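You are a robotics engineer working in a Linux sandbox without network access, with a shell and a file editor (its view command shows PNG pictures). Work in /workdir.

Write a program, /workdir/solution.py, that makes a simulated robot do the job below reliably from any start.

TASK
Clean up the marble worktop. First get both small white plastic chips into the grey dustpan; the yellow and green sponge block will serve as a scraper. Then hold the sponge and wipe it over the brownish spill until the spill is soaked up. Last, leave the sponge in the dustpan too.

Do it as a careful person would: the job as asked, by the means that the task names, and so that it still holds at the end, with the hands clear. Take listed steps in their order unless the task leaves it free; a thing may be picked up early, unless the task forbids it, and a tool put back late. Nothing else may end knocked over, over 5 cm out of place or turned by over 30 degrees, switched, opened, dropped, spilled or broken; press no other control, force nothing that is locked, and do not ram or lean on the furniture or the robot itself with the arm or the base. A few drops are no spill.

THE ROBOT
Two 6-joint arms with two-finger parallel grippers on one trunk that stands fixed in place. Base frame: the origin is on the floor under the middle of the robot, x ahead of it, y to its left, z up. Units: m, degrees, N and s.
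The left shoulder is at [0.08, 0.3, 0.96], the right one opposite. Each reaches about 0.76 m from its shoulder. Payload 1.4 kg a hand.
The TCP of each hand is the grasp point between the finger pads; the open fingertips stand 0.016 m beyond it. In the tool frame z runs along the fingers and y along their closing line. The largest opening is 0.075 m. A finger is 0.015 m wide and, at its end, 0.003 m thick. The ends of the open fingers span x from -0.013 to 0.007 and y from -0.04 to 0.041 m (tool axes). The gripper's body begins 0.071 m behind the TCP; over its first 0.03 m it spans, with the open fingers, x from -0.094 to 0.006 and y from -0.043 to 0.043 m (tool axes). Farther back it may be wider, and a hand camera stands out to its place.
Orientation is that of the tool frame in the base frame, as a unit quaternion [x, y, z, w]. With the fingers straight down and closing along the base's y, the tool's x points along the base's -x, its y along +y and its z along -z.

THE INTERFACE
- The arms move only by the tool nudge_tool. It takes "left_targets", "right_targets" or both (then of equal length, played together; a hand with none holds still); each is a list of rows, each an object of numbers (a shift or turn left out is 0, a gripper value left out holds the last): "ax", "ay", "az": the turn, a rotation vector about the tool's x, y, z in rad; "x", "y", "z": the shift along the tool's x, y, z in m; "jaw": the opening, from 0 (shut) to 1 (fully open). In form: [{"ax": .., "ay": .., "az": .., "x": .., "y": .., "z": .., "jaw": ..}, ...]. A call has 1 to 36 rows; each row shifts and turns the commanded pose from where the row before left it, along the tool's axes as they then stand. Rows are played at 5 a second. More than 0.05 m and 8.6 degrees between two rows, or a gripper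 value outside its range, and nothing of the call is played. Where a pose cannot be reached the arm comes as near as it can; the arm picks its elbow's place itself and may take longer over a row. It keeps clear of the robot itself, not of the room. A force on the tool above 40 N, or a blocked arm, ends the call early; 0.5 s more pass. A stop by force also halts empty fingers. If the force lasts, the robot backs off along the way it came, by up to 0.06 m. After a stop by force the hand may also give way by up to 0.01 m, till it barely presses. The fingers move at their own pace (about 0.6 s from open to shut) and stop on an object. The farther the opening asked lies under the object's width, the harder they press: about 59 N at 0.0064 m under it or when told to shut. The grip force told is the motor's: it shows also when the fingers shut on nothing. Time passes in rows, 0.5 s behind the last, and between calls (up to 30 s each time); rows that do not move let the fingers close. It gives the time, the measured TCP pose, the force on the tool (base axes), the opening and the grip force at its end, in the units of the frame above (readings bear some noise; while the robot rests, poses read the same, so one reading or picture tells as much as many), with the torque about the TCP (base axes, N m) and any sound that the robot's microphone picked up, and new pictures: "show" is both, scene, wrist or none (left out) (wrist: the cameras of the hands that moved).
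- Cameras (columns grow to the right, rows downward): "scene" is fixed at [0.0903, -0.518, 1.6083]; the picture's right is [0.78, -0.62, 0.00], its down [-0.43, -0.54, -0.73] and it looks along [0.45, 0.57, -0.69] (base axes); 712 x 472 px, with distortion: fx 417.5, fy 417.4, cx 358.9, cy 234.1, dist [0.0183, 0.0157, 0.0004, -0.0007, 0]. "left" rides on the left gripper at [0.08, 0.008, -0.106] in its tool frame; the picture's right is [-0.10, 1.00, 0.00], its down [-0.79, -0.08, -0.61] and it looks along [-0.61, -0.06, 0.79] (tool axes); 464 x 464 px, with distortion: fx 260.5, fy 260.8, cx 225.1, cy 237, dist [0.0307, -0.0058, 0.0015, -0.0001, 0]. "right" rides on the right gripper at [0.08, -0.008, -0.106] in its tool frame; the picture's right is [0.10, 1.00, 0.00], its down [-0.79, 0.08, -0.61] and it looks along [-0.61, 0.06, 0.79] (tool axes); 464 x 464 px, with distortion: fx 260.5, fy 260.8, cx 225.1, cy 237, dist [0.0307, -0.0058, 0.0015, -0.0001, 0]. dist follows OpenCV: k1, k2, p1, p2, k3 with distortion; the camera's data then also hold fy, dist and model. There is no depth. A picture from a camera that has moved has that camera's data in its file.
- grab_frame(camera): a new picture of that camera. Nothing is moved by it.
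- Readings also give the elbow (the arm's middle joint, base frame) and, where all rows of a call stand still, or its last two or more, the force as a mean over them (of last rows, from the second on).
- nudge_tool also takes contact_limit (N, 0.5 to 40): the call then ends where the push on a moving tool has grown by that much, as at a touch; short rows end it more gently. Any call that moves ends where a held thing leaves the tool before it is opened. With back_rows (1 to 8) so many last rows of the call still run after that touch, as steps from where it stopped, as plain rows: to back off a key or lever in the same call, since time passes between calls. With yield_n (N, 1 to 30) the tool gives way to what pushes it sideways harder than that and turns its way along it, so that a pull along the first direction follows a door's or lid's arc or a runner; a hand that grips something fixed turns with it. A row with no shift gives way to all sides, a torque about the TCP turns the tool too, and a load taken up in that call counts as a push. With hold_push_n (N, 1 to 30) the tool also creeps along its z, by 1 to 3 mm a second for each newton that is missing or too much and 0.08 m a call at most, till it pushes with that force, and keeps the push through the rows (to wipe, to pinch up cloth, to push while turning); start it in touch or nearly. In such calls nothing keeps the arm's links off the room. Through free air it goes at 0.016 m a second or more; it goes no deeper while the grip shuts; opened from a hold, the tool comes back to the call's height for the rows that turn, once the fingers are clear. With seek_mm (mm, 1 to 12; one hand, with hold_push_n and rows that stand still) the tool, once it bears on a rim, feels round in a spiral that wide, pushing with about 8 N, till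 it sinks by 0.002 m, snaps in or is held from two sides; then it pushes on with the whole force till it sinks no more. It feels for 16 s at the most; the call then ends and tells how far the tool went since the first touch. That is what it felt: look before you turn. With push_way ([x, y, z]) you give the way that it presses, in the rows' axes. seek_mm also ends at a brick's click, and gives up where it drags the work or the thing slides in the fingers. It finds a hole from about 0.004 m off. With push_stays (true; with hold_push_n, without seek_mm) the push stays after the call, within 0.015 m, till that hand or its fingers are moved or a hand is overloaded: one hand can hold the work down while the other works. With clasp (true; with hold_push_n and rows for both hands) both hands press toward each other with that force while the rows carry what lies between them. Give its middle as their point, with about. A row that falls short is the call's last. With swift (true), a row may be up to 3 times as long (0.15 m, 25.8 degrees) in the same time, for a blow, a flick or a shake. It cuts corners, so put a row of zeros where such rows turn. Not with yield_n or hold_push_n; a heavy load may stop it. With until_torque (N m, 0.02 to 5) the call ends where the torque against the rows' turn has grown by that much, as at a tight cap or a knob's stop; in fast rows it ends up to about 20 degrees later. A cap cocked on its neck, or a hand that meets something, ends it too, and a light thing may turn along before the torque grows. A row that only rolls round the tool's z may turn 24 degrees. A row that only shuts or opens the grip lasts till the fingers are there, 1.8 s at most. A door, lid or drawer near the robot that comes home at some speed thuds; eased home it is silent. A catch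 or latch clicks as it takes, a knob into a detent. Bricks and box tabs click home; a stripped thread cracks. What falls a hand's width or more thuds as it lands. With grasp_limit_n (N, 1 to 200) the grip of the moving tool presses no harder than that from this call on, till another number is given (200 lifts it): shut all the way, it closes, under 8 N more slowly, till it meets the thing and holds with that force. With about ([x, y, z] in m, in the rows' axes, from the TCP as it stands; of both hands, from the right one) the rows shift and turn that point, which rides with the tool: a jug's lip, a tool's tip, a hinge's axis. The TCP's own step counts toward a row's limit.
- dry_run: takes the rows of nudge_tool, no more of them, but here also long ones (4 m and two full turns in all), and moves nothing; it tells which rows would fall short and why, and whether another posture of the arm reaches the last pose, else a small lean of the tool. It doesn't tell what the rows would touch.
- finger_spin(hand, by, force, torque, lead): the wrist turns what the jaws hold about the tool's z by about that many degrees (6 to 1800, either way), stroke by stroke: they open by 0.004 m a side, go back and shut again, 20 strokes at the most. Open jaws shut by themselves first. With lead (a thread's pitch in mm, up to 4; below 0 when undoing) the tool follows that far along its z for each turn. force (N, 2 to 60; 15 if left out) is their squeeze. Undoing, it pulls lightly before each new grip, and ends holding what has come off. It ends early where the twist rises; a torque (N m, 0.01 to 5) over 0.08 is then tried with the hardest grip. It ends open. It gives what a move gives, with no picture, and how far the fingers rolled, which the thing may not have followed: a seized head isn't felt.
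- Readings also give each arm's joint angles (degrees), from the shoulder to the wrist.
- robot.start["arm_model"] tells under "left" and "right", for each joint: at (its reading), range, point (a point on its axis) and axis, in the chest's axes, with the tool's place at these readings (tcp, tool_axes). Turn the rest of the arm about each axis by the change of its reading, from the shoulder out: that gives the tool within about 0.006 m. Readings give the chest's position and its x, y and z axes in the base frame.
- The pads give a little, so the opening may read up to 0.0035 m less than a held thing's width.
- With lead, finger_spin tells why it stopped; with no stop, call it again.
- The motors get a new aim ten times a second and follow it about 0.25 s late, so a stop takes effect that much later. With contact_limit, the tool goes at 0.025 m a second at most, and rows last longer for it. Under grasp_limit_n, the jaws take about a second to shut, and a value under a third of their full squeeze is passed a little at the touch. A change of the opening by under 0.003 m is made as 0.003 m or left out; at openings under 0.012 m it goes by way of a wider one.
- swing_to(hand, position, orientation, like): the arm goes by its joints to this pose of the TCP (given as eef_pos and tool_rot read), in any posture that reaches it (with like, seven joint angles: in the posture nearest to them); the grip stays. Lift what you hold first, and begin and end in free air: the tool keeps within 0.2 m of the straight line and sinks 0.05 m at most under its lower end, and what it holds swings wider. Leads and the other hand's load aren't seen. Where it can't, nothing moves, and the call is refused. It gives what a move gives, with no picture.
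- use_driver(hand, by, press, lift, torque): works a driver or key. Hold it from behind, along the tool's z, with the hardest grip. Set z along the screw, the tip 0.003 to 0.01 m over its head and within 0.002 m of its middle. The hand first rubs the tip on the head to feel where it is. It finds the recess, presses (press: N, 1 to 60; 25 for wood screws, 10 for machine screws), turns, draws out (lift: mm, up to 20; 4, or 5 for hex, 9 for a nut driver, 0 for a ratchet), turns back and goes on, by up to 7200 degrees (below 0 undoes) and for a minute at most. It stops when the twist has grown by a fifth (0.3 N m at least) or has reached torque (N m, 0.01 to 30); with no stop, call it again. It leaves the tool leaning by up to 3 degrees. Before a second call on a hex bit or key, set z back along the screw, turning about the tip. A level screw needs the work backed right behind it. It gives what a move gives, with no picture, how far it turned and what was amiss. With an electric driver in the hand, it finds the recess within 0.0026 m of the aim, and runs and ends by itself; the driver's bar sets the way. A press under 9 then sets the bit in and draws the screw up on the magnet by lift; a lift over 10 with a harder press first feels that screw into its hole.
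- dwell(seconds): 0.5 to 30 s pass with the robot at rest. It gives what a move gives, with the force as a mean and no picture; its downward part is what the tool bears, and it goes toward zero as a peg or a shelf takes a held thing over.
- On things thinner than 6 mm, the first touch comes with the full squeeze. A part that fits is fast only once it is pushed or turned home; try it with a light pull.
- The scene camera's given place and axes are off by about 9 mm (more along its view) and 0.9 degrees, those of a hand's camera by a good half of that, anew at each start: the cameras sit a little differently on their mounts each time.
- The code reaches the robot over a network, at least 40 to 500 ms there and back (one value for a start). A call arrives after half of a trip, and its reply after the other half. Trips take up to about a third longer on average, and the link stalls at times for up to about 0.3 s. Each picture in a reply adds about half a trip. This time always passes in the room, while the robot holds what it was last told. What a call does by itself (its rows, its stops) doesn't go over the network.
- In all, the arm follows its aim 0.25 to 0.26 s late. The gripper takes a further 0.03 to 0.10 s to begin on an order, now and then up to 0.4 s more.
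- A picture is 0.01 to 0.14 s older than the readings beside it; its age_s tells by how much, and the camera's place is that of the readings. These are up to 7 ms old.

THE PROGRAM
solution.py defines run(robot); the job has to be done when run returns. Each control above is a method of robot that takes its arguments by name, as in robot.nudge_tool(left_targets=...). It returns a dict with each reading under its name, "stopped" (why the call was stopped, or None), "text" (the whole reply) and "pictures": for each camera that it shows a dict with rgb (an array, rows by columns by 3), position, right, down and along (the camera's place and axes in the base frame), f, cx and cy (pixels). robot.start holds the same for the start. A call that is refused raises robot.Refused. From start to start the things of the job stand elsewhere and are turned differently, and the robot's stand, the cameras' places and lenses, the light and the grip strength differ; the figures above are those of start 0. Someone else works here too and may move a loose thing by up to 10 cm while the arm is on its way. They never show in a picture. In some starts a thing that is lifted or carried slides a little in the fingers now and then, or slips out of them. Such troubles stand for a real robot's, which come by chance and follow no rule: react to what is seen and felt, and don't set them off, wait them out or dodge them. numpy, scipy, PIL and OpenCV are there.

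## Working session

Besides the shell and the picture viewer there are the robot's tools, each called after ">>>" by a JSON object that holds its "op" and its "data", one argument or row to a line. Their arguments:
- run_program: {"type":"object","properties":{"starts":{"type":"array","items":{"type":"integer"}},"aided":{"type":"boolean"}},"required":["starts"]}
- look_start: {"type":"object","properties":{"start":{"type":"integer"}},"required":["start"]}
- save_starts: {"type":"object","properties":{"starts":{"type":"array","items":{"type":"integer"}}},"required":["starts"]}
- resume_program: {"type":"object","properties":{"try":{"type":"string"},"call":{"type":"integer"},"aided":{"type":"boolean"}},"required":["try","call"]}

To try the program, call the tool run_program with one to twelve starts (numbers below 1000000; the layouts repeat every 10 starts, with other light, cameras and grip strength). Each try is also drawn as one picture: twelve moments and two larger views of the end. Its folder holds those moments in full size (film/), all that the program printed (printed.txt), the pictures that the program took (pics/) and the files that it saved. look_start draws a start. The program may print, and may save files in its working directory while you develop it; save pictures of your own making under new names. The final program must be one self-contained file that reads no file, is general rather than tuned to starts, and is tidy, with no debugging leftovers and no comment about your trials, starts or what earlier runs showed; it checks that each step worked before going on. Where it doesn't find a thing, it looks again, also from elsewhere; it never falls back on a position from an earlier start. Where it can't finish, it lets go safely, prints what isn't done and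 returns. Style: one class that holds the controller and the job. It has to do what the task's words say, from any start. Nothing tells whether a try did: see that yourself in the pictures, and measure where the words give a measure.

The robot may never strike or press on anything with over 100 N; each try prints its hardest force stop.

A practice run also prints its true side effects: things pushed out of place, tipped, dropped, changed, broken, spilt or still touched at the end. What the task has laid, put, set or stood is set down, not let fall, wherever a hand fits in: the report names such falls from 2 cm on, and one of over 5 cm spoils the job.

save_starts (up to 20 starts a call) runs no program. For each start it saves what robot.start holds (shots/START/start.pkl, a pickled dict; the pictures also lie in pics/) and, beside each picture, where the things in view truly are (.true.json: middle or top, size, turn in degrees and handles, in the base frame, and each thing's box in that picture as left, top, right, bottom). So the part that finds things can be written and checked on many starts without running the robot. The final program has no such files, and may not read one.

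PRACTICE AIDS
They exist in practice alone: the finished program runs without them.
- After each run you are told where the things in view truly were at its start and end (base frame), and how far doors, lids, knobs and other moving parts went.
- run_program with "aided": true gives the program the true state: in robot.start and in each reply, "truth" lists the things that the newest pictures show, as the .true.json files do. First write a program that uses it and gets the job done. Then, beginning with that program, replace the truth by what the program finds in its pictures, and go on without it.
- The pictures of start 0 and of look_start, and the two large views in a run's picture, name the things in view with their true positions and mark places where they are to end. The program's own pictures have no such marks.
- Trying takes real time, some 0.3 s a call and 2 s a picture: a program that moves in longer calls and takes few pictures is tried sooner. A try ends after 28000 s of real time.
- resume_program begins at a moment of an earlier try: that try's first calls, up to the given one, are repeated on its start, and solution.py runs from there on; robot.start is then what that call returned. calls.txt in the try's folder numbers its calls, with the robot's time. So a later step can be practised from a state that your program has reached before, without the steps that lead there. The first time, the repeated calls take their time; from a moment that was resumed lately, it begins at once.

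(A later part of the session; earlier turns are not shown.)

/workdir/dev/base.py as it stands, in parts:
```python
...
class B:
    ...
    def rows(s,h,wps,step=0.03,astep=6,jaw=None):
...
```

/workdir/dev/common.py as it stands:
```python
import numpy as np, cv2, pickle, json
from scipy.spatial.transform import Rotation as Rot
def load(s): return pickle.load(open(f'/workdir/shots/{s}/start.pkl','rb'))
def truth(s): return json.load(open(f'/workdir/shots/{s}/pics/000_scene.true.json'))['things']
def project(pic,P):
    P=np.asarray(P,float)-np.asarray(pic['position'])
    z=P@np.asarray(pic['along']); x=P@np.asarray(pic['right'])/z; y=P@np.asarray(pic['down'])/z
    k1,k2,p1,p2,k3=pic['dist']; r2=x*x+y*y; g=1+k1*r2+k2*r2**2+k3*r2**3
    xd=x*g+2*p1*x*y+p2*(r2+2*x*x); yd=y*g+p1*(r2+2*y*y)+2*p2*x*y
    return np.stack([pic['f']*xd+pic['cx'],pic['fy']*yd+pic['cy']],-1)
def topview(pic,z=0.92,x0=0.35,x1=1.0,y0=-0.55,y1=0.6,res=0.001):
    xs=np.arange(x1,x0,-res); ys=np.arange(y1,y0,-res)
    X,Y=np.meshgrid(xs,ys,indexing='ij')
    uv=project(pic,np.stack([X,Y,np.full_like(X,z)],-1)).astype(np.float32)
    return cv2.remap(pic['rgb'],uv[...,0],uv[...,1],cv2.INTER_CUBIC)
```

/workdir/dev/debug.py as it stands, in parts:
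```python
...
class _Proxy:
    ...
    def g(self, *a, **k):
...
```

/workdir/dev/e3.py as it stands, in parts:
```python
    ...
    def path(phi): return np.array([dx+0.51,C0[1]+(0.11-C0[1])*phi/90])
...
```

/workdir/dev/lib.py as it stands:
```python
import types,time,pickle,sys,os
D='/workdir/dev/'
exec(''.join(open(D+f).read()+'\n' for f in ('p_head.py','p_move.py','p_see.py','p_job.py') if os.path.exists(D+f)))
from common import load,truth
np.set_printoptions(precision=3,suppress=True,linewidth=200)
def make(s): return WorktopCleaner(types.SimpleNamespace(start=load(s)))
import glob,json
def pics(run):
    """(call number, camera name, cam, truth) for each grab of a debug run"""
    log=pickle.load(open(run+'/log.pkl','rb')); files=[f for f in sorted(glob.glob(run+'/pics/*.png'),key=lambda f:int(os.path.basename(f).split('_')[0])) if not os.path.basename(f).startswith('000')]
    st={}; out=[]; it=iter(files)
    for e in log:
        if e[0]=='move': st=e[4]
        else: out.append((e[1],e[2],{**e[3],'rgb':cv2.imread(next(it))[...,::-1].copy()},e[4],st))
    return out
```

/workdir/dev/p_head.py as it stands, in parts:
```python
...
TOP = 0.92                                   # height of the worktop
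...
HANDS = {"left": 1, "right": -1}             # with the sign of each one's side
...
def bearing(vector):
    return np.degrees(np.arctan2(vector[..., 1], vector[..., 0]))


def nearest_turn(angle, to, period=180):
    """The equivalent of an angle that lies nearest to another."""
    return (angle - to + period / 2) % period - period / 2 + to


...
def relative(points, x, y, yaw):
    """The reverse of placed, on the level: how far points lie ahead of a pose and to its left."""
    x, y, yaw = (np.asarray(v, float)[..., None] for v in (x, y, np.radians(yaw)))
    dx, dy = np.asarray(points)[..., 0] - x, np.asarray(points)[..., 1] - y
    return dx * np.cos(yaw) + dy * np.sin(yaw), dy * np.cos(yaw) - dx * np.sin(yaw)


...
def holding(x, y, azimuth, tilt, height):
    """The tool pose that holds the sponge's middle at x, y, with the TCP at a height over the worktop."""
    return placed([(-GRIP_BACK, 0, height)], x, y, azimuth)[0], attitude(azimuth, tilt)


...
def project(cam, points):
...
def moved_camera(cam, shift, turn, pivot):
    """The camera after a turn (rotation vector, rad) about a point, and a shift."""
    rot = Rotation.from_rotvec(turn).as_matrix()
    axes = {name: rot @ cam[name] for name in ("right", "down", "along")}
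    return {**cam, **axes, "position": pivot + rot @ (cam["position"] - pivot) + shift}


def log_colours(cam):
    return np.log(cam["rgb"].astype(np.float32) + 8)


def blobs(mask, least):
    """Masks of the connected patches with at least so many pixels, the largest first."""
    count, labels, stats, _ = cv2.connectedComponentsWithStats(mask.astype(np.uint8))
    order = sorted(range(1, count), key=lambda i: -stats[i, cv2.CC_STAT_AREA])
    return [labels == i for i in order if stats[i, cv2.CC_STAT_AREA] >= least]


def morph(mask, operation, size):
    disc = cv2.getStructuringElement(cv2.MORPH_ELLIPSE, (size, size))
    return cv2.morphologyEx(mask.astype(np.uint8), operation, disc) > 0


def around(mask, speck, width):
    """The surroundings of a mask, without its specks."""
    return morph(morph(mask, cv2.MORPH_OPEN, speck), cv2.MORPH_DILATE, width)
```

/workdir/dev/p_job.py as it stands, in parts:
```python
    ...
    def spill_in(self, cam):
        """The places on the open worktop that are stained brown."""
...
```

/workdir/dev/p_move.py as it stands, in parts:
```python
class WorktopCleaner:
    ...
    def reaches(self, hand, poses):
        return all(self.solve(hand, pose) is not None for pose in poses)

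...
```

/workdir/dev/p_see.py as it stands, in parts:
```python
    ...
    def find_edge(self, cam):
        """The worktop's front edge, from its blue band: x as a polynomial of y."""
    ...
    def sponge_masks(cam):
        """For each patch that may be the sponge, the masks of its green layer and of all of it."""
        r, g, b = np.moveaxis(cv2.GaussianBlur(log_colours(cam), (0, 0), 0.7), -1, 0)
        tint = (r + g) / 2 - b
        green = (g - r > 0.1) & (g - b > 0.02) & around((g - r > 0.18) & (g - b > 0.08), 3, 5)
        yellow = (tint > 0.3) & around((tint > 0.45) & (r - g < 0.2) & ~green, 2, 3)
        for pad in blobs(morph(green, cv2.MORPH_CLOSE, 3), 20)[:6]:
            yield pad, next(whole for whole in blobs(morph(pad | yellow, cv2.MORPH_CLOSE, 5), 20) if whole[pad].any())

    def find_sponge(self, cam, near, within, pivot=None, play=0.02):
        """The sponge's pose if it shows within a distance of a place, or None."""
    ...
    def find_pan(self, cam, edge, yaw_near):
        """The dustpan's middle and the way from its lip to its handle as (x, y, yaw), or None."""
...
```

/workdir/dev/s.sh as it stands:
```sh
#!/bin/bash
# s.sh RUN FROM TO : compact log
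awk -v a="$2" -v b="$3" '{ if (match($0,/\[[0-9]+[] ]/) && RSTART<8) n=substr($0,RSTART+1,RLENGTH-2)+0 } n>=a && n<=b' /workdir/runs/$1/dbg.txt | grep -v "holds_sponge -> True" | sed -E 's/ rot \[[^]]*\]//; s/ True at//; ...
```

```bash
cd /workdir/dev && ./s.sh 011_start6 137 210 | grep -v "T sponge" | head -70; ./s.sh 011_start6 239 357 | grep -E "corner|\] r" | head -90
```

```text
[137] find_pan -> [0.515 0.105 85.5] 
[137] chips_in -> ([0.468 -0.251 0.92], [0.662 -0.292 0.92]) 
[137 198s] scrape_once
 [137 198s] hold_pan
 [138] jaws -> 0.0066 
 [139] l [0.511 0.181 1.027] err [-0. 5. 2.] F [-8.7, 3.1, -4.5] w 0.0066
 [140] l [0.515 0.175 0.951] err [4. -1. 3.] F [3.1, 0.1, 2.3] w 0.0066
 [142] r [0.42 -0.303 0.984] err [4. 0. 2.] F [6.6, -0.9, 2.7] w 0.037
 [143] r [0.414 -0.304 0.981] err [-3. -1. 1.] F [-0.8, -0.2, -0.3] w 0.037
IOU 0.9736252480635043 15399 5947
 [145] r [0.414 -0.303 0.955] err [-3. -0. 3.] F [-0.1, -0.7, 1.6] w 0.037
 [147] r [0.427 -0.279 0.947] err [-3. -0. -6.] F [-4.5, -3.4, -2.6] w 0.037
 T corner [0.479, -0.207, 0.928] -5.0 0 [0.92, 0.936]
 [149] r [0.462 -0.237 0.956] err [2. -2. 4.] F [0.7, 0.5, 1.1] w 0.037
 T corner [0.495, -0.171, 0.928] 0.0 0 [0.92, 0.936]
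 [151] r [0.482 -0.185 0.957] err [4. -1. 5.] F [-6.7, -3.8, -1.9] w 0.0372
 T corner [0.497, -0.139, 0.929] 28.0 8 [0.92, 0.938]
 [153] r [0.488 -0.128 0.957] err [2. 2. 3.] F [-2.7, -2.0, 0.8] w 0.0372
 T corner [0.493, -0.131, 0.928] 17.0 90 [0.92, 0.936]
 [155] r [0.482 -0.088 0.945] err [-3. -0. -8.] F [-5.4, -4.0, -2.5] w 0.037
 [157] r [0.527 -0.031 0.953] err [-3. 0. 1.] F [-6.8, -4.2, -2.1] w 0.037
 T dustpa [0.52, 0.167, 0.952] -94.0 0 [0.92, 0.984] C=[0.516 0.106 0.952]
 [159] r [0.532 -0.052 0.947] err [-1. 4. -8.] F [3.2, 3.8, 0.7] w 0.037
 [160] r [0.533 -0.056 0.949] err [-0. -1. -1.] F [5.9, 4.4, 1.6] w 0.037
 [162] r [0.52 0.053 0.96] err [1. -2. 9.] F [-6.7, -7.9, -3.9] w 0.037
 [163] r [0.519 0.041 0.964] err [-2. 3. -16.] F [5.7, 6.0, 0.4] w 0.037
 [164] r [0.523 0.037 0.983] err [1. -1. 3.] F [-5.6, -4.5, -4.1] w 0.037
IOU 0.9739444655762647 15706 6170
 [166] l [0.518 0.175 1.002] err [-3. 1. -24.] F [-6.6, 1.9, -2.9] w 0.0066
 [167] l [0.521 0.174 1.011] err [-0. 0. -14.] F [-0.1, -0.1, -3.1] w 0.0066
 [168] l [0.523 0.172 1.031] err [2. -1. 6.] F [9.1, -1.1, 4.0] w 0.0066
 [169] l [0.166 0.527 1.024] err [1. 1. -1.] F [3.4, 3.2, 4.0] w 0.0066
 [170] jaws -> 0.0747 
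 [170 241s] lookout right <(12, 3)>
 [171] r [0.506 -0.448 0.98] err [3. -1. -3.] F [0.8, 0.3, -1.1] w 0.037
 [172] r [0.503 -0.447 0.98] err [0. 0. 0.] F [7.3, -2.5, 2.7] w 0.037
IOU 0.9755661881977672 15536 6036
 [174] find_pan -> [0.515 0.105 85.75] 
 [174] chips_in -> ([0.662 -0.291 0.92], [0.497 -0.135 0.92]) 
[174 246s] scrape_once
 [174 246s] hold_pan
 [175] jaws -> 0.0084 
 [176] l [0.509 0.18 1.027] err [-2. 4. 2.] F [-3.2, 0.4, -0.9] w 0.0084
 [177] l [0.515 0.173 0.95] err [5. -3. 2.] F [3.7, 0.1, 3.5] w 0.0084
 [179] r [0.448 -0.187 0.983] err [2. 0. 0.] F [1.4, 0.0, -0.2] w 0.037
 [180] r [0.447 -0.187 0.982] err [1. 0. 1.] F [3.4, 0.7, 1.2] w 0.037
IOU 0.9754177069329748 15427 5962
 [182] r [0.445 -0.187 0.957] err [-2. -0. 5.] F [0.7, -0.7, 2.1] w 0.037
 [183] r [0.446 -0.187 0.95] err [-1. -0. -2.] F [0.5, -1.3, 1.9] w 0.037
 [185] r [0.46 -0.165 0.949] err [-1. -2. -3.] F [0.4, 0.1, -0.3] w 0.037
 T corner [0.497, -0.094, 0.928] 19.0 90 [0.92, 0.936]
 [187] r [0.488 -0.133 0.95] err [-3. -2. -2.] F [-3.5, -1.8, -1.1] w 0.037
 T corner [0.502, -0.052, 0.928] 28.0 90 [0.92, 0.936]
 [189] r [0.491 -0.087 0.956] err [4. 1. 4.] F [-5.3, -4.7, -1.6] w 0.037
 T corner [0.521, -0.019, 0.928] 18.0 90 [0.92, 0.936]
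 [191] r [0.532 -0.036 0.958] err [2. -5. 6.] F [-0.8, -2.6, 1.6] w 0.0372
 T corner [0.522, -0.02, 0.929] 18.0 79 [0.92, 0.939]
 [193] r [0.537 -0.044 0.956] err [3. 11. 0.] F [5.3, 3.7, 3.6] w 0.0372
 [194] r [0.538 -0.055 0.952] err [4. 0. 3.] F [5.7, 4.4, 3.8] w 0.037
 [195] r [0.536 -0.056 0.951] err [2. -0. 1.] F [1.1, 0.2, 2.5] w 0.037
 T dustpa [0.52, 0.167, 0.952] -95.0 0 [0.92, 0.984] C=[0.515 0.106 0.952]
 T corner [0.504, -0.036, 0.928] 5.0 91 [0.92, 0.936]
 [197] r [0.513 0.048 0.95] err [-6. -6. -0.] F [-8.7, -9.3, -2.6] w 0.0372
 [198] r [0.508 0.038 0.964] err [-7. 5. -16.] F [-2.3, -1.0, -1.6] w 0.037
 [199] r [0.514 0.032 0.971] err [-1. -2. -9.] F [7.5, 6.8, 1.8] w 0.037
 [200] r [0.516 0.034 0.984] err [1. 0. 4.] F [1.4, 2.0, -0.3] w 0.037
IOU 0.9750079693975136 15547 6096
 [202] l [0.517 0.172 1.001] err [-4. 0. -24.] F [-4.1, 1.3, -3.6] w 0.0084
 [203] l [0.521 0.171 1.012] err [0. -1. -13.] F [-3.0, 0.2, -3.7] w 0.0084
 [204] l [0.523 0.171 1.026] err [1. -1. 0.] F [-1.7, 0.8, -3.8] w 0.0084
 [244] r [0.64 -0.364 0.992] err [-3. -1. 10.] F [-15.2, 2.4, -5.4] w 0.037
 [245] r [0.656 -0.365 0.974] err [-1. -0. -7.] F [-0.5, -1.0, 0.6] w 0.037
 [247] r [0.658 -0.365 0.945] err [1. -1. -7.] F [3.7, -0.2, 0.3] w 0.037
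 [248] r [0.658 -0.364 0.95] err [1. 1. -2.] F [10.4, -3.1, -0.3] w 0.037
 [250] r [0.654 -0.338 0.958] err [1. -0. 6.] F [11.0, -2.2, 2.3] w 0.037
 [252] r [0.648 -0.287 0.963] err [0. -1. 9.] F [10.2, -1.4, 3.8] w 0.037
 T corner [0.659, -0.286, 0.928] -128.0 0 [0.92, 0.936]
 [254] r [0.623 -0.238 0.949] err [1. -1. -10.] F [13.9, 0.2, 2.8] w 0.037
 [256] r [0.583 -0.189 0.953] err [-3. 2. 0.] F [-2.4, -1.4, -2.9] w 0.037
 [258] r [0.548 -0.145 0.953] err [1. -0. 0.] F [6.2, 1.3, 1.4] w 0.037
 [260] r [0.516 -0.092 0.952] err [-0. 0. -0.] F [-2.2, -2.6, -2.7] w 0.037
 [262] r [0.556 -0.034 0.96] err [-0. -0. 8.] F [-8.4, -5.8, -3.7] w 0.037
 [264] r [0.56 -0.054 0.947] err [1. 4. -8.] F [3.9, 2.5, 0.1] w 0.037
 [265] r [0.559 -0.06 0.949] err [-1. -2. -1.] F [4.9, 4.2, 0.9] w 0.037
 [267] r [0.549 0.035 0.962] err [2. -2. 11.] F [-6.6, -6.2, -2.4] w 0.037
 [268] r [0.548 0.024 0.961] err [-2. 4. -19.] F [3.1, 3.1, -1.7] w 0.037
 [269] r [0.551 0.019 0.984] err [1. -1. 3.] F [4.2, 3.0, -1.9] w 0.037
 [276] r [0.504 -0.448 0.983] err [1. -1. 0.] F [5.8, -1.7, 1.9] w 0.037
 [277] r [0.502 -0.447 0.98] err [-1. 0. 0.] F [3.3, -2.1, 1.4] w 0.037
 [284] r [0.641 -0.371 0.991] err [-2. -2. 8.] F [-16.8, 1.6, -6.2] w 0.037
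 [285] r [0.643 -0.369 0.981] err [1. -0. 0.] F [-10.6, 1.4, -3.0] w 0.037
 [287] r [0.643 -0.368 0.944] err [1. 0. -9.] F [1.6, -0.6, 0.6] w 0.037
 [288] r [0.641 -0.367 0.948] err [-1. 1. -5.] F [5.5, -0.9, -0.2] w 0.037
 [289] r [0.641 -0.367 0.95] err [-1. 1. -2.] F [1.0, -0.2, -1.1] w 0.037
 T corner [0.52, 0.077, 0.932] -15.0 91 [0.924, 0.94]
 [291] r [0.64 -0.341 0.956] err [2. -0. 4.] F [11.7, -2.1, 2.2] w 0.037
 T corner [0.662, -0.262, 0.928] -139.0 0 [0.92, 0.936]
 T corner [0.52, 0.076, 0.932] -15.0 91 [0.924, 0.94]
 [293] r [0.636 -0.297 0.956] err [3. -3. 3.] F [9.0, -0.3, 2.0] w 0.037
 T corner [0.651, -0.233, 0.929] -115.0 8 [0.92, 0.938]
 [295] r [0.616 -0.248 0.955] err [0. -1. 3.] F [7.4, -0.3, 3.4] w 0.037
 T corner [0.638, -0.211, 0.93] -109.0 13 [0.92, 0.939]
 [297] r [0.589 -0.198 0.95] err [-2. 3. -2.] F [6.0, -0.1, 1.8] w 0.037
 T corner [0.64, -0.212, 0.928] -109.0 0 [0.92, 0.936]
 [299] r [0.561 -0.153 0.95] err [-1. 0. -3.] F [3.3, 0.5, -0.1] w 0.037
 [301] r [0.534 -0.103 0.953] err [-1. 0. 0.] F [9.2, 2.4, 1.4] w 0.037
 [303] r [0.56 -0.045 0.962] err [-0. -1. 9.] F [-9.9, -6.4, -4.0] w 0.037
 [305] r [0.569 -0.064 0.959] err [0. 3. 4.] F [0.3, 0.1, 0.7] w 0.037
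 [306] r [0.567 -0.066 0.949] err [-2. 1. -1.] F [3.0, 2.0, 2.1] w 0.037
 [308] r [0.534 0.038 0.953] err [5. -6. 2.] F [-8.7, -7.3, -1.4] w 0.0372
 [309] r [0.534 0.028 0.972] err [-5. 4. -9.] F [-8.2, -4.9, -3.2] w 0.037
 [310] r [0.539 0.023 0.973] err [1. -1. -8.] F [11.2, 9.0, 3.3] w 0.037
 [316] r [0.505 -0.448 0.981] err [2. -1. -2.] F [1.5, -0.7, -0.7] w 0.037
 [317] r [0.503 -0.447 0.98] err [-0. -0. -0.] F [7.1, -2.5, 1.8] w 0.037
 T corner [0.518, 0.078, 0.932] -17.0 91 [0.924, 0.94]
 [324] r [0.65 -0.29 0.992] err [-2. -0. 9.] F [0.6, -0.7, 1.4] w 0.037
 [325] r [0.653 -0.289 0.979] err [1. 0. -1.] F [-11.2, 0.7, -3.3] w 0.037
 [327] r [0.652 -0.288 0.944] err [1. 1. -8.] F [8.3, -0.7, 2.4] w 0.037
 [328] r [0.651 -0.289 0.947] err [-1. 1. -6.] F [9.1, 0.6, 0.8] w 0.037
 [329] r [0.652 -0.288 0.952] err [-0. 1. 0.] F [9.7, 0.1, 1.8] w 0.037
 T corner [0.518, 0.077, 0.932] -17.0 91 [0.924, 0.94]
 [331] r [0.643 -0.264 0.953] err [0. -1. 0.] F [11.1, -0.7, 2.7] w 0.037
 T corner [0.639, -0.211, 0.928] -110.0 0 [0.92, 0.936]
 [333] r [0.63 -0.217 0.961] err [1. -3. 9.] F [-11.1, -0.4, -3.3] w 0.037
 T corner [0.628, -0.199, 0.928] -100.0 0 [0.92, 0.936]
 [335] r [0.59 -0.171 0.949] err [-2. 1. -8.] F [7.2, 0.5, 2.0] w 0.037
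 [337] r [0.548 -0.132 0.955] err [2. 0. 2.] F [8.7, 2.5, 1.1] w 0.037
 [339] r [0.516 -0.095 0.951] err [-2. -0. -2.] F [1.8, 0.8, 0.1] w 0.037
 [341] r [0.556 -0.038 0.962] err [-1. -1. 10.] F [-9.3, -6.6, -3.9] w 0.037
 [343] r [0.561 -0.057 0.95] err [1. 3. -6.] F [0.8, 1.7, -0.1] w 0.037
 [344] r [0.56 -0.059 0.947] err [-0. 1. -2.] F [9.9, 6.1, 1.8] w 0.037
 [346] r [0.548 0.031 0.961] err [1. -4. 10.] F [3.9, 2.3, 1.4] w 0.037
 [347] r [0.548 0.018 0.963] err [-2. 3. -17.] F [6.8, 6.1, 2.2] w 0.037
 [348] r [0.552 0.015 0.986] err [2. -0. 5.] F [10.4, 9.4, 3.8] w 0.037
 [354] r [0.506 -0.446 0.979] err [3. 1. -4.] F [6.5, -1.5, 1.3] w 0.037
 [355] r [0.504 -0.448 0.979] err [1. -1. -1.] F [5.9, -1.0, -0.4] w 0.037
```

```bash
cd /workdir/dev
cat > a6.py <<'E'
# change detection look: a6.py RUN refcall call...
import sys; sys.path.insert(0,'/workdir/dev')
from lib import *
run=sys.argv[1]; P={p[0]:p for p in pics('/workdir/runs/'+run) if p[1]=='scene'}
j=make(0); ref=P[int(sys.argv[2])][2]; rows=[]
for n in map(int,sys.argv[3:]):
    cam=P[n][2]
    d=(log_colours(cam)-log_colours(ref)).mean(2); d=cv2.GaussianBlur(d,(0,0),0.8)
    bg=cv2.medianBlur(np.clip(d*200+128,0,255).astype(np.uint8),21).astype(np.float32); h=d-(bg-128)/200
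    c=project(cam,[0.55,-0.12,TOP]).astype(int); s=np.s_[max(c[1]-100,0):max(c[1]-100,0)+200,c[0]-140:c[0]+140]
    rows.append(np.hstack([cam['rgb'][s],np.dstack([np.clip(h*500+128,0,255)]*3)[s]]))
    print(n,[(t['centre'],t['tilt']) for t in P[n][3] if t['name']=='corner block'])
cv2.imwrite('/tmp/v.png',cv2.resize(np.vstack(rows).astype(np.uint8)[...,::-1],None,fx=2,fy=2))
E
grep -E "chips_in" ../runs/011_start7/dbg.txt | sed -E 's/  +/ /g'; grep -E "chips_in" ../runs/011_start8/dbg.txt | sed -E 's/  +/ /g'
```

```text
[89] chips_in -> ([ 0.465 -0.253 0.92 ], [ 0.528 -0.328 0.92 ]) 
[136] chips_in -> ([ 0.469 -0.253 0.92 ], [ 0.53 -0.327 0.92 ]) 
 [172] chips_in -> ([ 0.53 -0.327 0.92 ], [0.505 0.09 0.92 ]) 
 [211] chips_in -> ([0.507 0.088 0.92 ], [0.492 0.091 0.92 ]) 
[295] chips_in -> ([ 0.569 -0.004 0.92 ], [0.57 0.011 0.92 ]) 
[91] chips_in -> ([ 0.528 -0.142 0.92 ], [ 0.555 -0.186 0.92 ]) 
[137] chips_in -> ([ 0.523 -0.134 0.92 ], [ 0.545 -0.176 0.92 ]) 
 [172] chips_in -> ([ 0.461 -0.012 0.92 ], [0.508 0.078 0.92 ]) 
 [201] chips_in -> ([0.455 0.081 0.92 ], [0.506 0.092 0.92 ]) 
[273] chips_in -> ([0.554 0.089 0.92 ], [0.57 0.04 0.92]) 
```

```bash
cd /workdir/dev && rm -f /tmp/v.png && python3 a6.py 011_start7 89 172 211
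```

```text
172 [([0.504, 0.085, 0.932], 1), ([0.532, -0.324, 0.928], 0)]
211 [([0.508, 0.083, 0.932], 1), ([0.495, -0.132, 0.937], 90)]
```

View /tmp/v.png

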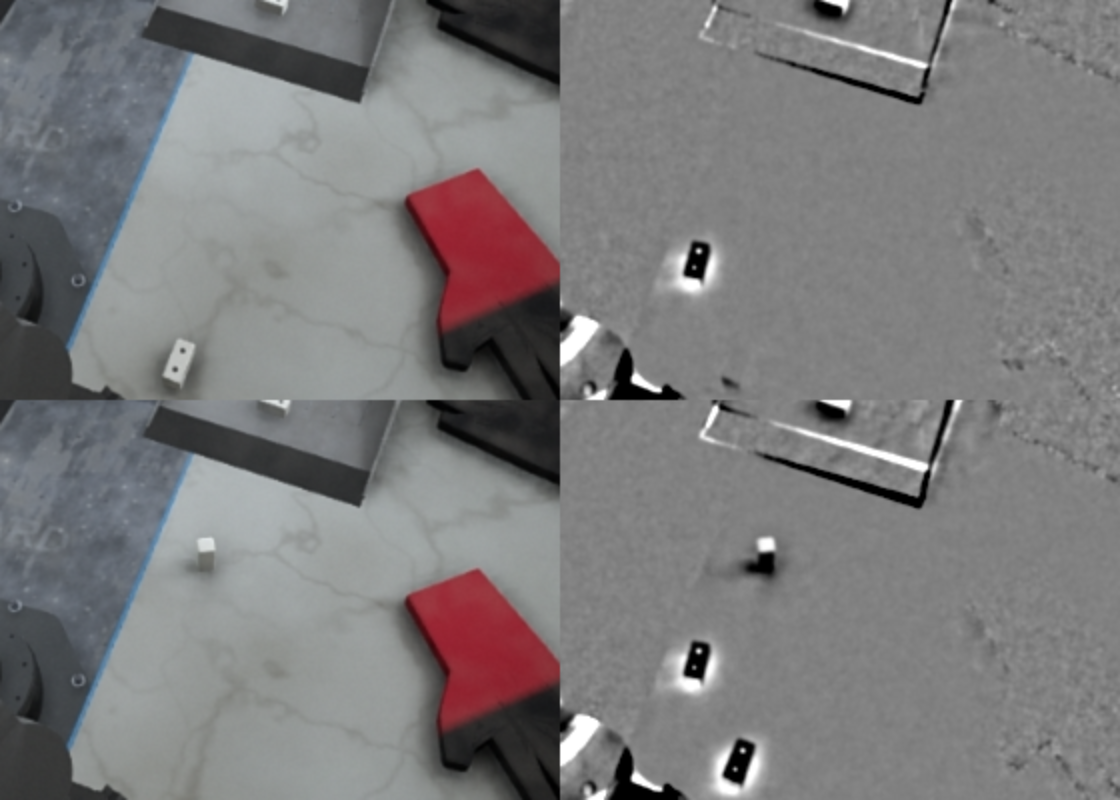

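```bash
cd /workdir/dev && cat > t12.py <<'E'
from lib import *
for s in range(60):
    j=make(s); cam=load(s)['pictures']['scene']; T=truth(s); H,W=cam['rgb'].shape[:2]
    C=[t for t in truth(s%10) if t['name']=='corner block']
    j.edge=float(np.polyval(j.find_edge(cam),0.05)); j.pan=j.find_pan(cam,j.edge,0)
    px=[project(cam,t['centre']) for t in C]; m=min(min(p[0],p[1],W-p[0],H-p[1]) for p in px)
    sp=j.spill_in(cam)
    a,l=relative(sp,*j.pan) if len(sp) else ([0],[0])
    print(s,len([t for t in T if t['name']=='corner block']),'margin %d'%m,'spill',len(sp),'a %.3f %.3f l %.3f %.3f'%(min(a),max(a),min(l),max(l)),end=' | ' if s%2==0 else '\n')
j=make(1)
for x in (.47,.48,.52,.53,.54):
    for tilt in (42,45):
        print(x,tilt,[(az,min([y for y in np.arange(-.26,0,.005) if all(j.reaches(h,[holding(x,y,az,tilt,z) for z in (.022,.06)]) for h in HANDS)],default=9).round(3) if 1 else 0) for az in (-15,-30,-45)])
E
python3 t12.py 2>&1 | sed 's/np.float64//g'
```

```text
0 2 margin 168 spill 785 a -0.036 0.038 l 0.178 0.235 | 1 2 margin 71 spill 733 a -0.038 0.034 l 0.169 0.225
2 2 margin 157 spill 750 a -0.037 0.033 l 0.169 0.227 | 3 2 margin 55 spill 691 a -0.041 0.030 l 0.169 0.225
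4 2 margin 186 spill 43 a -0.056 -0.029 l 0.424 0.455 | 5 2 margin 115 spill 722 a -0.040 0.030 l 0.172 0.228
6 2 margin 55 spill 725 a -0.035 0.037 l 0.177 0.233 | 7 2 margin 58 spill 820 a -0.035 0.039 l 0.176 0.234
Traceback (most recent call last):
  File "/workdir/dev/t12.py", line 7, in <module>
    sp=j.spill_in(cam)
  File "<string>", line 617, in spill_in
  File "<string>", line 580, in in_pan
TypeError: Value after * must be an iterable, not NoneType
```

```bash
cd /workdir/dev && sed -i 's/^    sp=j.spill_in(cam)/    if j.pan is None: print(s,"nopan"); continue\n    sp=j.spill_in(cam)/' t12.py && python3 t12.py 2>&1 | sed 's/np.float64//g; s/ spill//; s/margin //g' | tail -34
```

```text
10 2 49 682 a -0.033 0.036 l 0.174 0.228 | 11 2 125 spill 735 a -0.037 0.033 l 0.172 0.228
12 2 159 730 a -0.039 0.028 l 0.173 0.231 | 13 2 173 spill 562 a -0.023 0.031 l 0.177 0.236
14 2 55 785 a -0.039 0.035 l 0.173 0.233 | 15 2 135 spill 808 a -0.036 0.037 l 0.177 0.237
16 2 54 775 a -0.037 0.037 l 0.174 0.232 | 17 2 151 spill 739 a -0.037 0.033 l 0.165 0.221
18 2 101 602 a -0.036 0.034 l 0.176 0.230 | 19 2 170 spill 777 a -0.032 0.040 l 0.174 0.230
20 2 185 707 a -0.039 0.031 l 0.174 0.228 | 21 2 62 spill 792 a -0.030 0.044 l 0.174 0.234
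22 2 171 755 a -0.037 0.035 l 0.174 0.230 | 23 2 139 spill 769 a -0.036 0.037 l 0.176 0.232
24 2 176 763 a -0.036 0.036 l 0.176 0.232 | 25 2 148 spill 724 a -0.037 0.033 l 0.175 0.231
26 2 169 759 a -0.038 0.034 l 0.174 0.231 | 27 2 160 spill 781 a -0.036 0.038 l 0.177 0.233
28 2 180 795 a -0.039 0.035 l 0.178 0.237 | 29 2 185 spill 773 a -0.035 0.037 l 0.176 0.234
30 2 151 761 a -0.036 0.036 l 0.174 0.232 | 31 2 57 spill 780 a -0.036 0.036 l 0.177 0.233
32 2 161 771 a -0.028 0.045 l 0.175 0.235 | 33 2 168 spill 791 a -0.037 0.035 l 0.176 0.236
34 2 182 752 a -0.038 0.034 l 0.169 0.226 | 35 2 147 spill 716 a -0.035 0.035 l 0.170 0.224
36 2 147 765 a -0.037 0.035 l 0.174 0.231 | 37 2 58 spill 747 a -0.036 0.034 l 0.171 0.229
38 2 161 737 a -0.037 0.033 l 0.175 0.232 | 39 2 53 spill 780 a -0.033 0.040 l 0.176 0.234
40 2 151 761 a -0.038 0.035 l 0.174 0.232 | 41 2 53 spill 771 a -0.034 0.040 l 0.176 0.236
42 2 53 748 a -0.035 0.037 l 0.176 0.232 | 43 2 181 spill 765 a -0.038 0.035 l 0.173 0.231
44 2 58 760 a -0.038 0.034 l 0.171 0.230 | 45 2 149 spill 761 a -0.037 0.035 l 0.174 0.232
46 2 162 780 a -0.035 0.037 l 0.178 0.236 | 47 2 165 spill 862 a -0.041 0.035 l 0.178 0.240
48 2 54 778 a -0.041 0.031 l 0.172 0.230 | 49 2 185 spill 788 a -0.036 0.038 l 0.178 0.236
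50 2 158 721 a -0.038 0.034 l 0.174 0.230 | 51 nopan
52 2 157 791 a -0.035 0.039 l 0.176 0.234 | 53 2 166 spill 771 a -0.036 0.037 l 0.176 0.233
54 2 60 751 a -0.033 0.041 l 0.178 0.234 | 55 2 161 spill 779 a -0.035 0.037 l 0.178 0.236
56 2 54 774 a -0.036 0.036 l 0.176 0.236 | 57 2 183 spill 768 a -0.036 0.036 l 0.177 0.233
58 2 52 774 a -0.036 0.036 l 0.176 0.235 | 59 2 174 spill 731 a -0.040 0.030 l 0.172 0.231
0.47 42 [(-15, (-0.125)), (-30, (-0.145)), (-45, (-0.155))]
0.47 45 [(-15, (-0.14)), (-30, (-0.165)), (-45, (-0.175))]
0.48 42 [(-15, (-0.115)), (-30, (-0.14)), (-45, (-0.145))]
0.48 45 [(-15, (-0.13)), (-30, (-0.155)), (-45, (-0.165))]
Traceback (most recent call last):
  File "/workdir/dev/t12.py", line 14, in <module>
    print(x,tilt,[(az,min([y for y in np.arange(-.26,0,.005) if all(j.reaches(h,[holding(x,y,az,tilt,z) for z in (.022,.06)]) for h in HANDS)],default=9).round(3) if 1 else 0) for az in (-15,-30,-45)])
                      ^^^^^^^^^^^^^^^^^^^^^^^^^^^^^^^^^^^^^^^^^^^^^^^^^^^^^^^^^^^^^^^^^^^^^^^^^^^^^^^^^^^^^^^^^^^^^^^^^^^^^^^^^^^^^^^^^^^^^^^^^^^^^^^^^^^^^^^^^
AttributeError: 'int' object has no attribute 'round'
```

```bash
cd /workdir/dev && cat > t13.py <<'E'
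from lib import *
j=make(1)
for x in (.51,.52,.53,.54):
    for tilt in (42,45):
        print(x,tilt,[(az,round(float(min([y for y in np.arange(-.26,0.1,.005) if all(j.reaches(h,[holding(x,y,az,tilt,z) for z in (.022,.06)]) for h in HANDS)],default=9)),3)) for az in (-15,-30,-45)])
ims=[cv2.resize(load(s)['pictures']['scene']['rgb'],None,fx=.75,fy=.75) for s in (8,51,4,13)]
cv2.imwrite('/tmp/v.png',np.vstack([np.hstack(ims[:2]),np.hstack(ims[2:])])[...,::-1])
E
rm -f /tmp/v.png; python3 t13.py; grep -E "find_pan" ../runs/011_start8/dbg.txt | head -3
```

```text
0.51 42 [(-15, -0.09), (-30, -0.11), (-45, -0.12)]
0.51 45 [(-15, -0.11), (-30, -0.13), (-45, -0.14)]
0.52 42 [(-15, -0.085), (-30, -0.1), (-45, 9.0)]
0.52 45 [(-15, -0.1), (-30, -0.12), (-45, -0.13)]
0.53 42 [(-15, -0.075), (-30, -0.09), (-45, 9.0)]
0.53 45 [(-15, -0.09), (-30, -0.11), (-45, -0.115)]
0.54 42 [(-15, -0.065), (-30, -0.08), (-45, 9.0)]
0.54 45 [(-15, -0.08), (-30, -0.1), (-45, 9.0)]
[33] find_pan -> [ 0.573  0.032 -0.25 ] 
 [56] find_pan -> [0.571 0.033 0.25 ] 
 [59] find_pan -> None 
```

View /tmp/v.png

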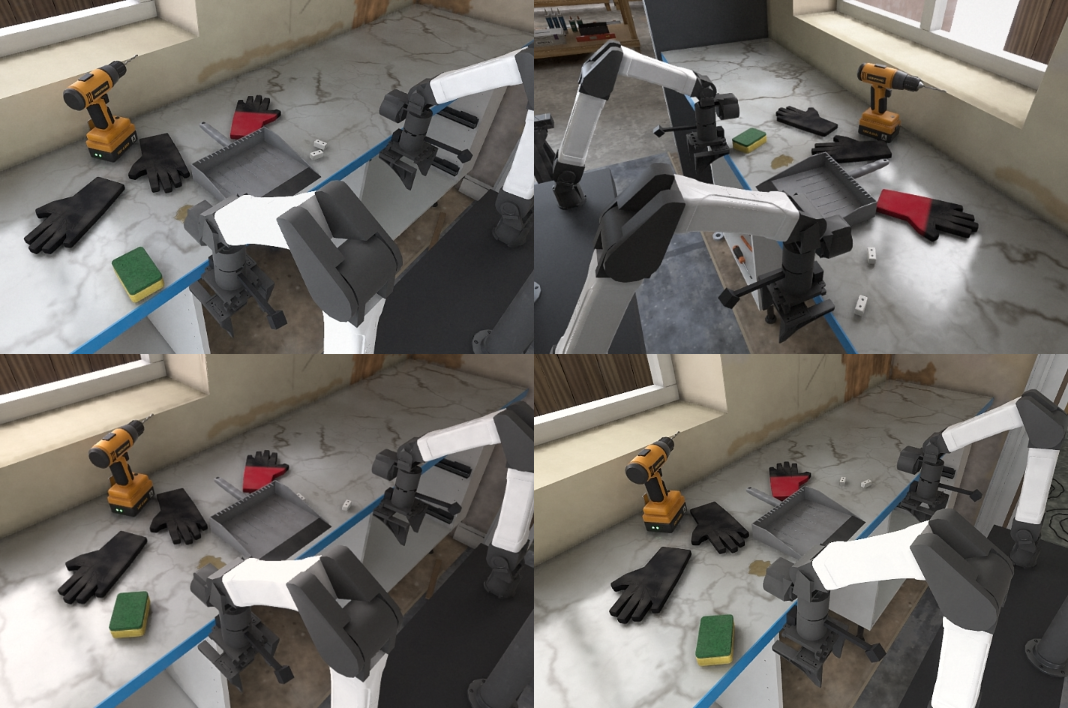

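```bash
cd /workdir/dev && grep -nE "sight_sponge|take_sponge|TRUE sponge" ../runs/011_start5/dbg.txt | sed -E 's/  +/ /g' | cut -c1-190 | sed -n 1,60p | grep -B6 -A3 "0.89"
```

```text
43: TRUE sponge [0.493, 0.408, 0.96] 0.979
48: TRUE sponge [0.513, 0.453, 0.967] 0.987
58: TRUE sponge [0.514, 0.456, 0.936] 0.952
59: [48] sight_sponge -> {at=[0.515 0.453 0.915], yaw=8.589, misfit=0.001712, standing=False, lean=[ 0.067 -0.013], whole=True} 
106: [86 113s] take_sponge left (42)
109: [89] sight_sponge -> {at=[0.517 0.45 0.913], yaw=8.231, misfit=0.001566, standing=False, lean=[ 0.002 -0.002], whole=True} 
111: [91] sight_sponge -> {at=[0.546 0.45 0.897], yaw=-82.1, misfit=0.01286, standing=False, lean=[0.001 0.001], whole=True} 
115: TRUE sponge [0.518, 0.447, 0.936] 0.954
116: [94] sight_sponge -> {at=[0.519 0.447 0.921], yaw=13.84, misfit=0.005215, standing=False, lean=[-0. -0.006], whole=True} 
119: TRUE sponge [0.501, 0.465, 0.936] 0.952
120: [97] sight_sponge -> {at=[0.519 0.477 0.9 ], yaw=88.57, misfit=0.0194, standing=False, lean=[0.011 0.002], whole=True} 
123: [100] sight_sponge -> {at=[0.501 0.46 0.918], yaw=173.7, misfit=0.005046, standing=False, lean=[-0.001 -0.042], whole=True} 
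131: TRUE sponge [0.498, 0.465, 0.936] 0.952
132: [107] sight_sponge -> {at=[0.501 0.46 0.914], yaw=0.5551, misfit=0.00206, standing=False, lean=[0.017 0.004], whole=True} 
135: [110] sight_sponge -> {at=[0.531 0.454 0.898], yaw=89.82, misfit=0.01548, standing=False, lean=[0. 0.001], whole=True} 
138: [113] sight_sponge -> {at=[0.499 0.463 0.92 ], yaw=0.09868, misfit=0.005687, standing=False, lean=[ 0.001 -0.075], whole=True} 
142: TRUE sponge [0.498, 0.49, 0.936] 0.952
143: [117] sight_sponge -> {at=[0.503 0.486 0.913], yaw=160.9, misfit=0.003562, standing=False, lean=[-0. -0.001], whole=True} 
146: [120] sight_sponge -> {at=[0.525 0.47 0.899], yaw=74.11, misfit=0.01625, standing=False, lean=[0.001 0.001], whole=True} 
153: [126] sight_sponge -> {at=[0.499 0.487 0.918], yaw=-18.73, misfit=0.002787, standing=False, lean=[-0.019 -0.075], whole=True} 
157: [130] sight_sponge -> {at=[0.501 0.484 0.917], yaw=-19.18, misfit=0.001698, standing=False, lean=[ 0.093 -0.016], whole=True} 
161: [134] sight_sponge -> {at=[0.528 0.467 0.9 ], yaw=70.81, misfit=0.01319, standing=False, lean=[0.001 0.001], whole=True} 
```

```bash
cd /workdir/dev && cat > t14.py <<'E'
from lib import *
P={p[0]:p for p in pics('/workdir/runs/011_start5')}
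j=make(5); ims=[]
for n in (89,91,110):
    cam=P[n][2]; pad,whole=next(j.sponge_masks(cam))
    im=cam['rgb'].copy()
    for m,c in ((pad,(0,255,0)),(whole,(255,0,0))):
        cs,_=cv2.findContours(m.astype(np.uint8),cv2.RETR_LIST,cv2.CHAIN_APPROX_NONE); cv2.drawContours(im,cs,-1,c,1)
    ims.append(im)
cv2.imwrite('/tmp/v.png',np.hstack(ims)[...,::-1])
E
rm -f /tmp/v.png; python3 t14.py
```

```text
(no output)
```

View /tmp/v.png

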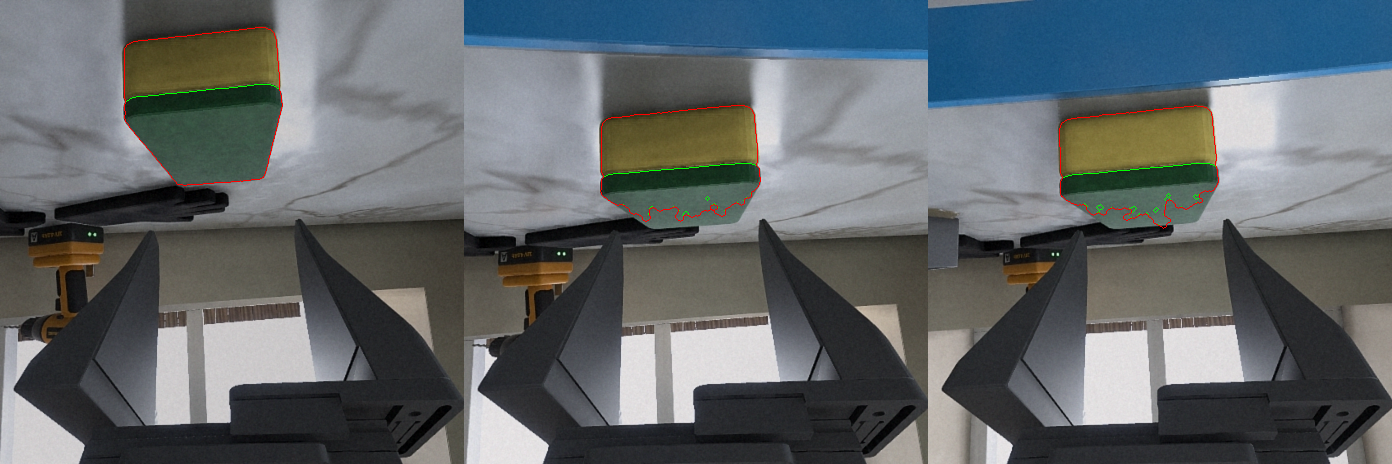

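```bash
cd /workdir/dev && cat > t15.py <<'E'
from lib import *
import re
P={p[0]:p for p in pics('/workdir/runs/011_start5')}
c=cv2.GaussianBlur(log_colours(P[91][2]),(0,0),0.7)
for v in range(175,240,6): r,g,b=c[v,210:240].mean(0); print(v,'%.2f %.2f'%(g-r,g-b),end=' | ')
print()
# collect hand sightings
S=[]
for run in sorted(glob.glob('/workdir/runs/011_*')):
    txt=open(run+'/dbg.txt').read(); ns={int(n) for n in re.findall(r'\[(\d+)\] sight_sponge',txt)}
    m=re.search(r"mounts \{'left': array\(\[(.*?)\]\), 'right': array\(\[(.*?)\]\)\} leans \{'left': array\(\[(.*?)\]\), 'right': array\(\[(.*?)\]\)",txt)
    v=[np.array([float(x) for x in g.split(',')]) for g in m.groups()]
    for n,name,cam,tr,st in pics(run):
        if n in ns and name!='scene':
            k=name=='right'; pos=np.array(st[name+'_eef_pos']); R=Rotation.from_quat(st[name+'_tool_rot']).as_matrix()
            t=[t for t in tr or [] if t['name']=='sponge']
            S.append((run[-10:],n,moved_camera(cam,R@v[k],R@np.radians(v[2+k]),pos),pos,R,t[0] if t else None))
pickle.dump(S,open('/tmp/sight.pkl','wb')); print(len(S))
E
python3 t15.py
```

```text
175 0.62 0.38 | 181 0.61 0.39 | 187 0.32 0.17 | 193 0.22 0.10 | 199 0.20 0.08 | 205 0.21 0.09 | 211 0.20 0.07 | 217 0.19 0.07 | 223 0.17 0.07 | 229 0.06 -0.04 | 235 0.01 -0.03 | 
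148
```

```bash
cd /workdir/dev && cp p_see.py /tmp/p_see_old.py && cat > t16.py <<'E'
from lib import *
S=pickle.load(open('/tmp/sight.pkl','rb')); j=make(0); out=[]
for run,n,cam,pos,R,t in S:
    high=pos[2]>TOP+.062
    f=j.find_sponge(cam,pos,0.2,pos,0.02 if high else 0.004)
    if not f: print(run,n,'none',t and t['centre']); continue
    e=(f['at']-t['centre'])[:2]*1000 if t else np.zeros(2)
    a=0
    if t: c=np.array(t['corners']); a=nearest_turn(f['yaw']-bearing(max((c[1]-c[0],c[2]-c[1]),key=norm)),0)
    out.append((f['misfit'],norm(e),abs(a)))
    if f['misfit']>.006 or norm(e)>12 or abs(a)>8: print(run,n,'high' if high else 'low','mis %.4f'%f['misfit'],e.round(),'yaw %.0f'%a,'z %.3f'%f['at'][2],f['standing'],f['whole'])
print(np.median(out,0),np.percentile(out,90,axis=0))
out=[]
for s in range(60):
    p=load(s)['pictures']['scene']; sp=[t for t in truth(s) if t['name']=='sponge'][0]
    f=j.find_sponge(p,np.array([0.56,0.0,0.92]),(0.16,0.7))
    if not f: print(s,'none'); continue
    c=np.array(sp['corners']); a=nearest_turn(f['yaw']-bearing(max((c[1]-c[0],c[2]-c[1]),key=norm)),0)
    out.append((f['misfit'],abs(a)))
    if abs(a)>10 or f['misfit']>.015 or f['standing']: print(s,'%.3f %.0f'%(f['misfit'],a),f['standing'])
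print(np.median(out,0),np.percentile(out,90,axis=0))
E
python3 t16.py > /tmp/o1.txt &
sleep 3
python3 - <<'P'
s=open('p_see.py').read()
s=s.replace('''        green = (g - r > 0.1) & (g - b > 0.02) & around((g - r > 0.18) & (g - b > 0.08), 3, 5)
        yellow = (tint > 0.3) & around((tint > 0.45) & (r - g < 0.2) & ~green, 2, 3)
        for pad in blobs(morph(green, cv2.MORPH_CLOSE, 3), 20)[:6]:
''','''        deep = morph((g - r > 0.18) & (g - b > 0.08), cv2.MORPH_OPEN, 3)
        green = morph((g - r > 0.1) & (g - b > 0.0), cv2.MORPH_OPEN, 3)
        yellow = (tint > 0.3) & around((tint > 0.45) & (r - g < 0.2) & ~green, 2, 3)
        for pad in [pad for pad in blobs(morph(green, cv2.MORPH_CLOSE, 3), 20) if deep[pad].mean() > 0.2][:6]:
''')
open('p_see.py','w').write(s)
P
python3 t16.py > /tmp/o2.txt; wait; cat /tmp/o1.txt; echo; cat /tmp/o2.txt
```

```text
011_start3 126 low mis 0.0074 [5. 2.] yaw 3 z 0.923 False True
011_start4 109 high mis 0.0019 [-12.  16.] yaw -2 z 0.937 False True
011_start4 118 high mis 0.0029 [-11.  14.] yaw -2 z 0.935 False True
011_start4 120 high mis 0.0032 [-10.  13.] yaw -1 z 0.935 False True
011_start5 91 low mis 0.0128 [32. -6.] yaw 88 z 0.897 False True
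011_start5 110 low mis 0.0158 [ 32. -11.] yaw 88 z 0.898 False True
011_start5 134 low mis 0.0138 [ 30. -22.] yaw -90 z 0.901 False True
011_start5 142 low mis 0.0088 [-5. -3.] yaw 0 z 0.924 False True
011_start5 281 high mis 0.0018 [ 8. 10.] yaw -1 z 0.915 False True
011_start5 283 low mis 0.0106 [34. -0.] yaw 87 z 0.899 False True
011_start5 285 low mis 0.0180 [14. 25.] yaw 82 z 0.898 False True
011_start5 287 low mis 0.0124 [31. 20.] yaw -90 z 0.905 False True
011_start5 291 low mis 0.0131 [23. 29.] yaw 87 z 0.898 False True
011_start5 297 high mis 0.0006 [ 5. 14.] yaw -4 z 0.914 False False
011_start7 334 high mis 0.0131 [43. -5.] yaw 80 z 0.954 False True
011_start7 338 high mis 0.0136 [ 18. -20.] yaw -31 z 0.947 False True
011_start7 343 high mis 0.0077 [  8. -16.] yaw -33 z 0.955 False True
011_start7 348 high mis 0.0075 [  6. -14.] yaw -31 z 0.956 False True
011_start7 352 high mis 0.0074 [  6. -13.] yaw -31 z 0.956 False True
011_start7 356 low mis 0.0143 [ 19. -23.] yaw -38 z 0.946 False True
011_start7 360 high mis 0.0069 [ 10. -12.] yaw -31 z 0.955 False True
[0.002 4.96  1.263] [ 0.007 15.481  3.734]
0 0.020 4 False
[0.004 0.743] [0.007 2.551]

011_start4 109 high mis 0.0020 [-12.  16.] yaw -2 z 0.937 False True
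011_start4 118 high mis 0.0025 [-12.  14.] yaw -2 z 0.936 False True
011_start4 120 high mis 0.0026 [-12.  13.] yaw -3 z 0.937 False True
011_start5 91 low mis 0.0154 [28. -6.] yaw 88 z 0.897 False True
011_start5 142 low mis 0.0089 [-5. -3.] yaw 0 z 0.924 False True
011_start5 281 high mis 0.0019 [ 8. 10.] yaw -1 z 0.915 False True
011_start5 283 low mis 0.0147 [31.  0.] yaw 89 z 0.899 False True
011_start5 285 low mis 0.0029 [ 1. 13.] yaw -1 z 0.911 False True
011_start5 287 low mis 0.0130 [25. 18.] yaw 89 z 0.908 False True
011_start5 291 low mis 0.0122 [17. 25.] yaw 86 z 0.902 False True
011_start5 297 high mis 0.0005 [ 6. 14.] yaw -4 z 0.914 False False
011_start7 334 high mis 0.0132 [44. -5.] yaw 82 z 0.953 False True
011_start7 338 high mis 0.0107 [20. -1.] yaw -4 z 0.950 False True
011_start7 343 high mis 0.0116 [ 48. -29.] yaw -87 z 0.942 False True
011_start7 348 high mis 0.0077 [  2. -10.] yaw -32 z 0.957 False True
011_start7 352 high mis 0.0079 [  4. -10.] yaw -31 z 0.956 False True
011_start7 356 low mis 0.0147 [ 19. -20.] yaw -41 z 0.945 False True
011_start7 360 high mis 0.0126 [ 46. -30.] yaw 60 z 0.950 False True
[0.002 4.771 1.207] [ 0.004 11.529  3.256]
0 0.022 4 False
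[0.004 0.726] [0.007 2.628]
```

```bash
cd /workdir/dev && sed -i 's/(89,91,110)/(91,283,291)/' t14.py && rm -f /tmp/v.png && python3 t14.py && python3 - <<'E'
from lib import *
P={p[0]:p for p in pics('/workdir/runs/011_start5')}
c=cv2.GaussianBlur(log_colours(P[91][2]),(0,0),0.7); r,g,b=c[200:222,200:250].reshape(-1,3).T
print((g-r).mean(),(g-r).std(),(g-b).mean(),(g-b).std())
E
```

```text
0.19461933 0.013648481 0.07618268 0.012027498
```

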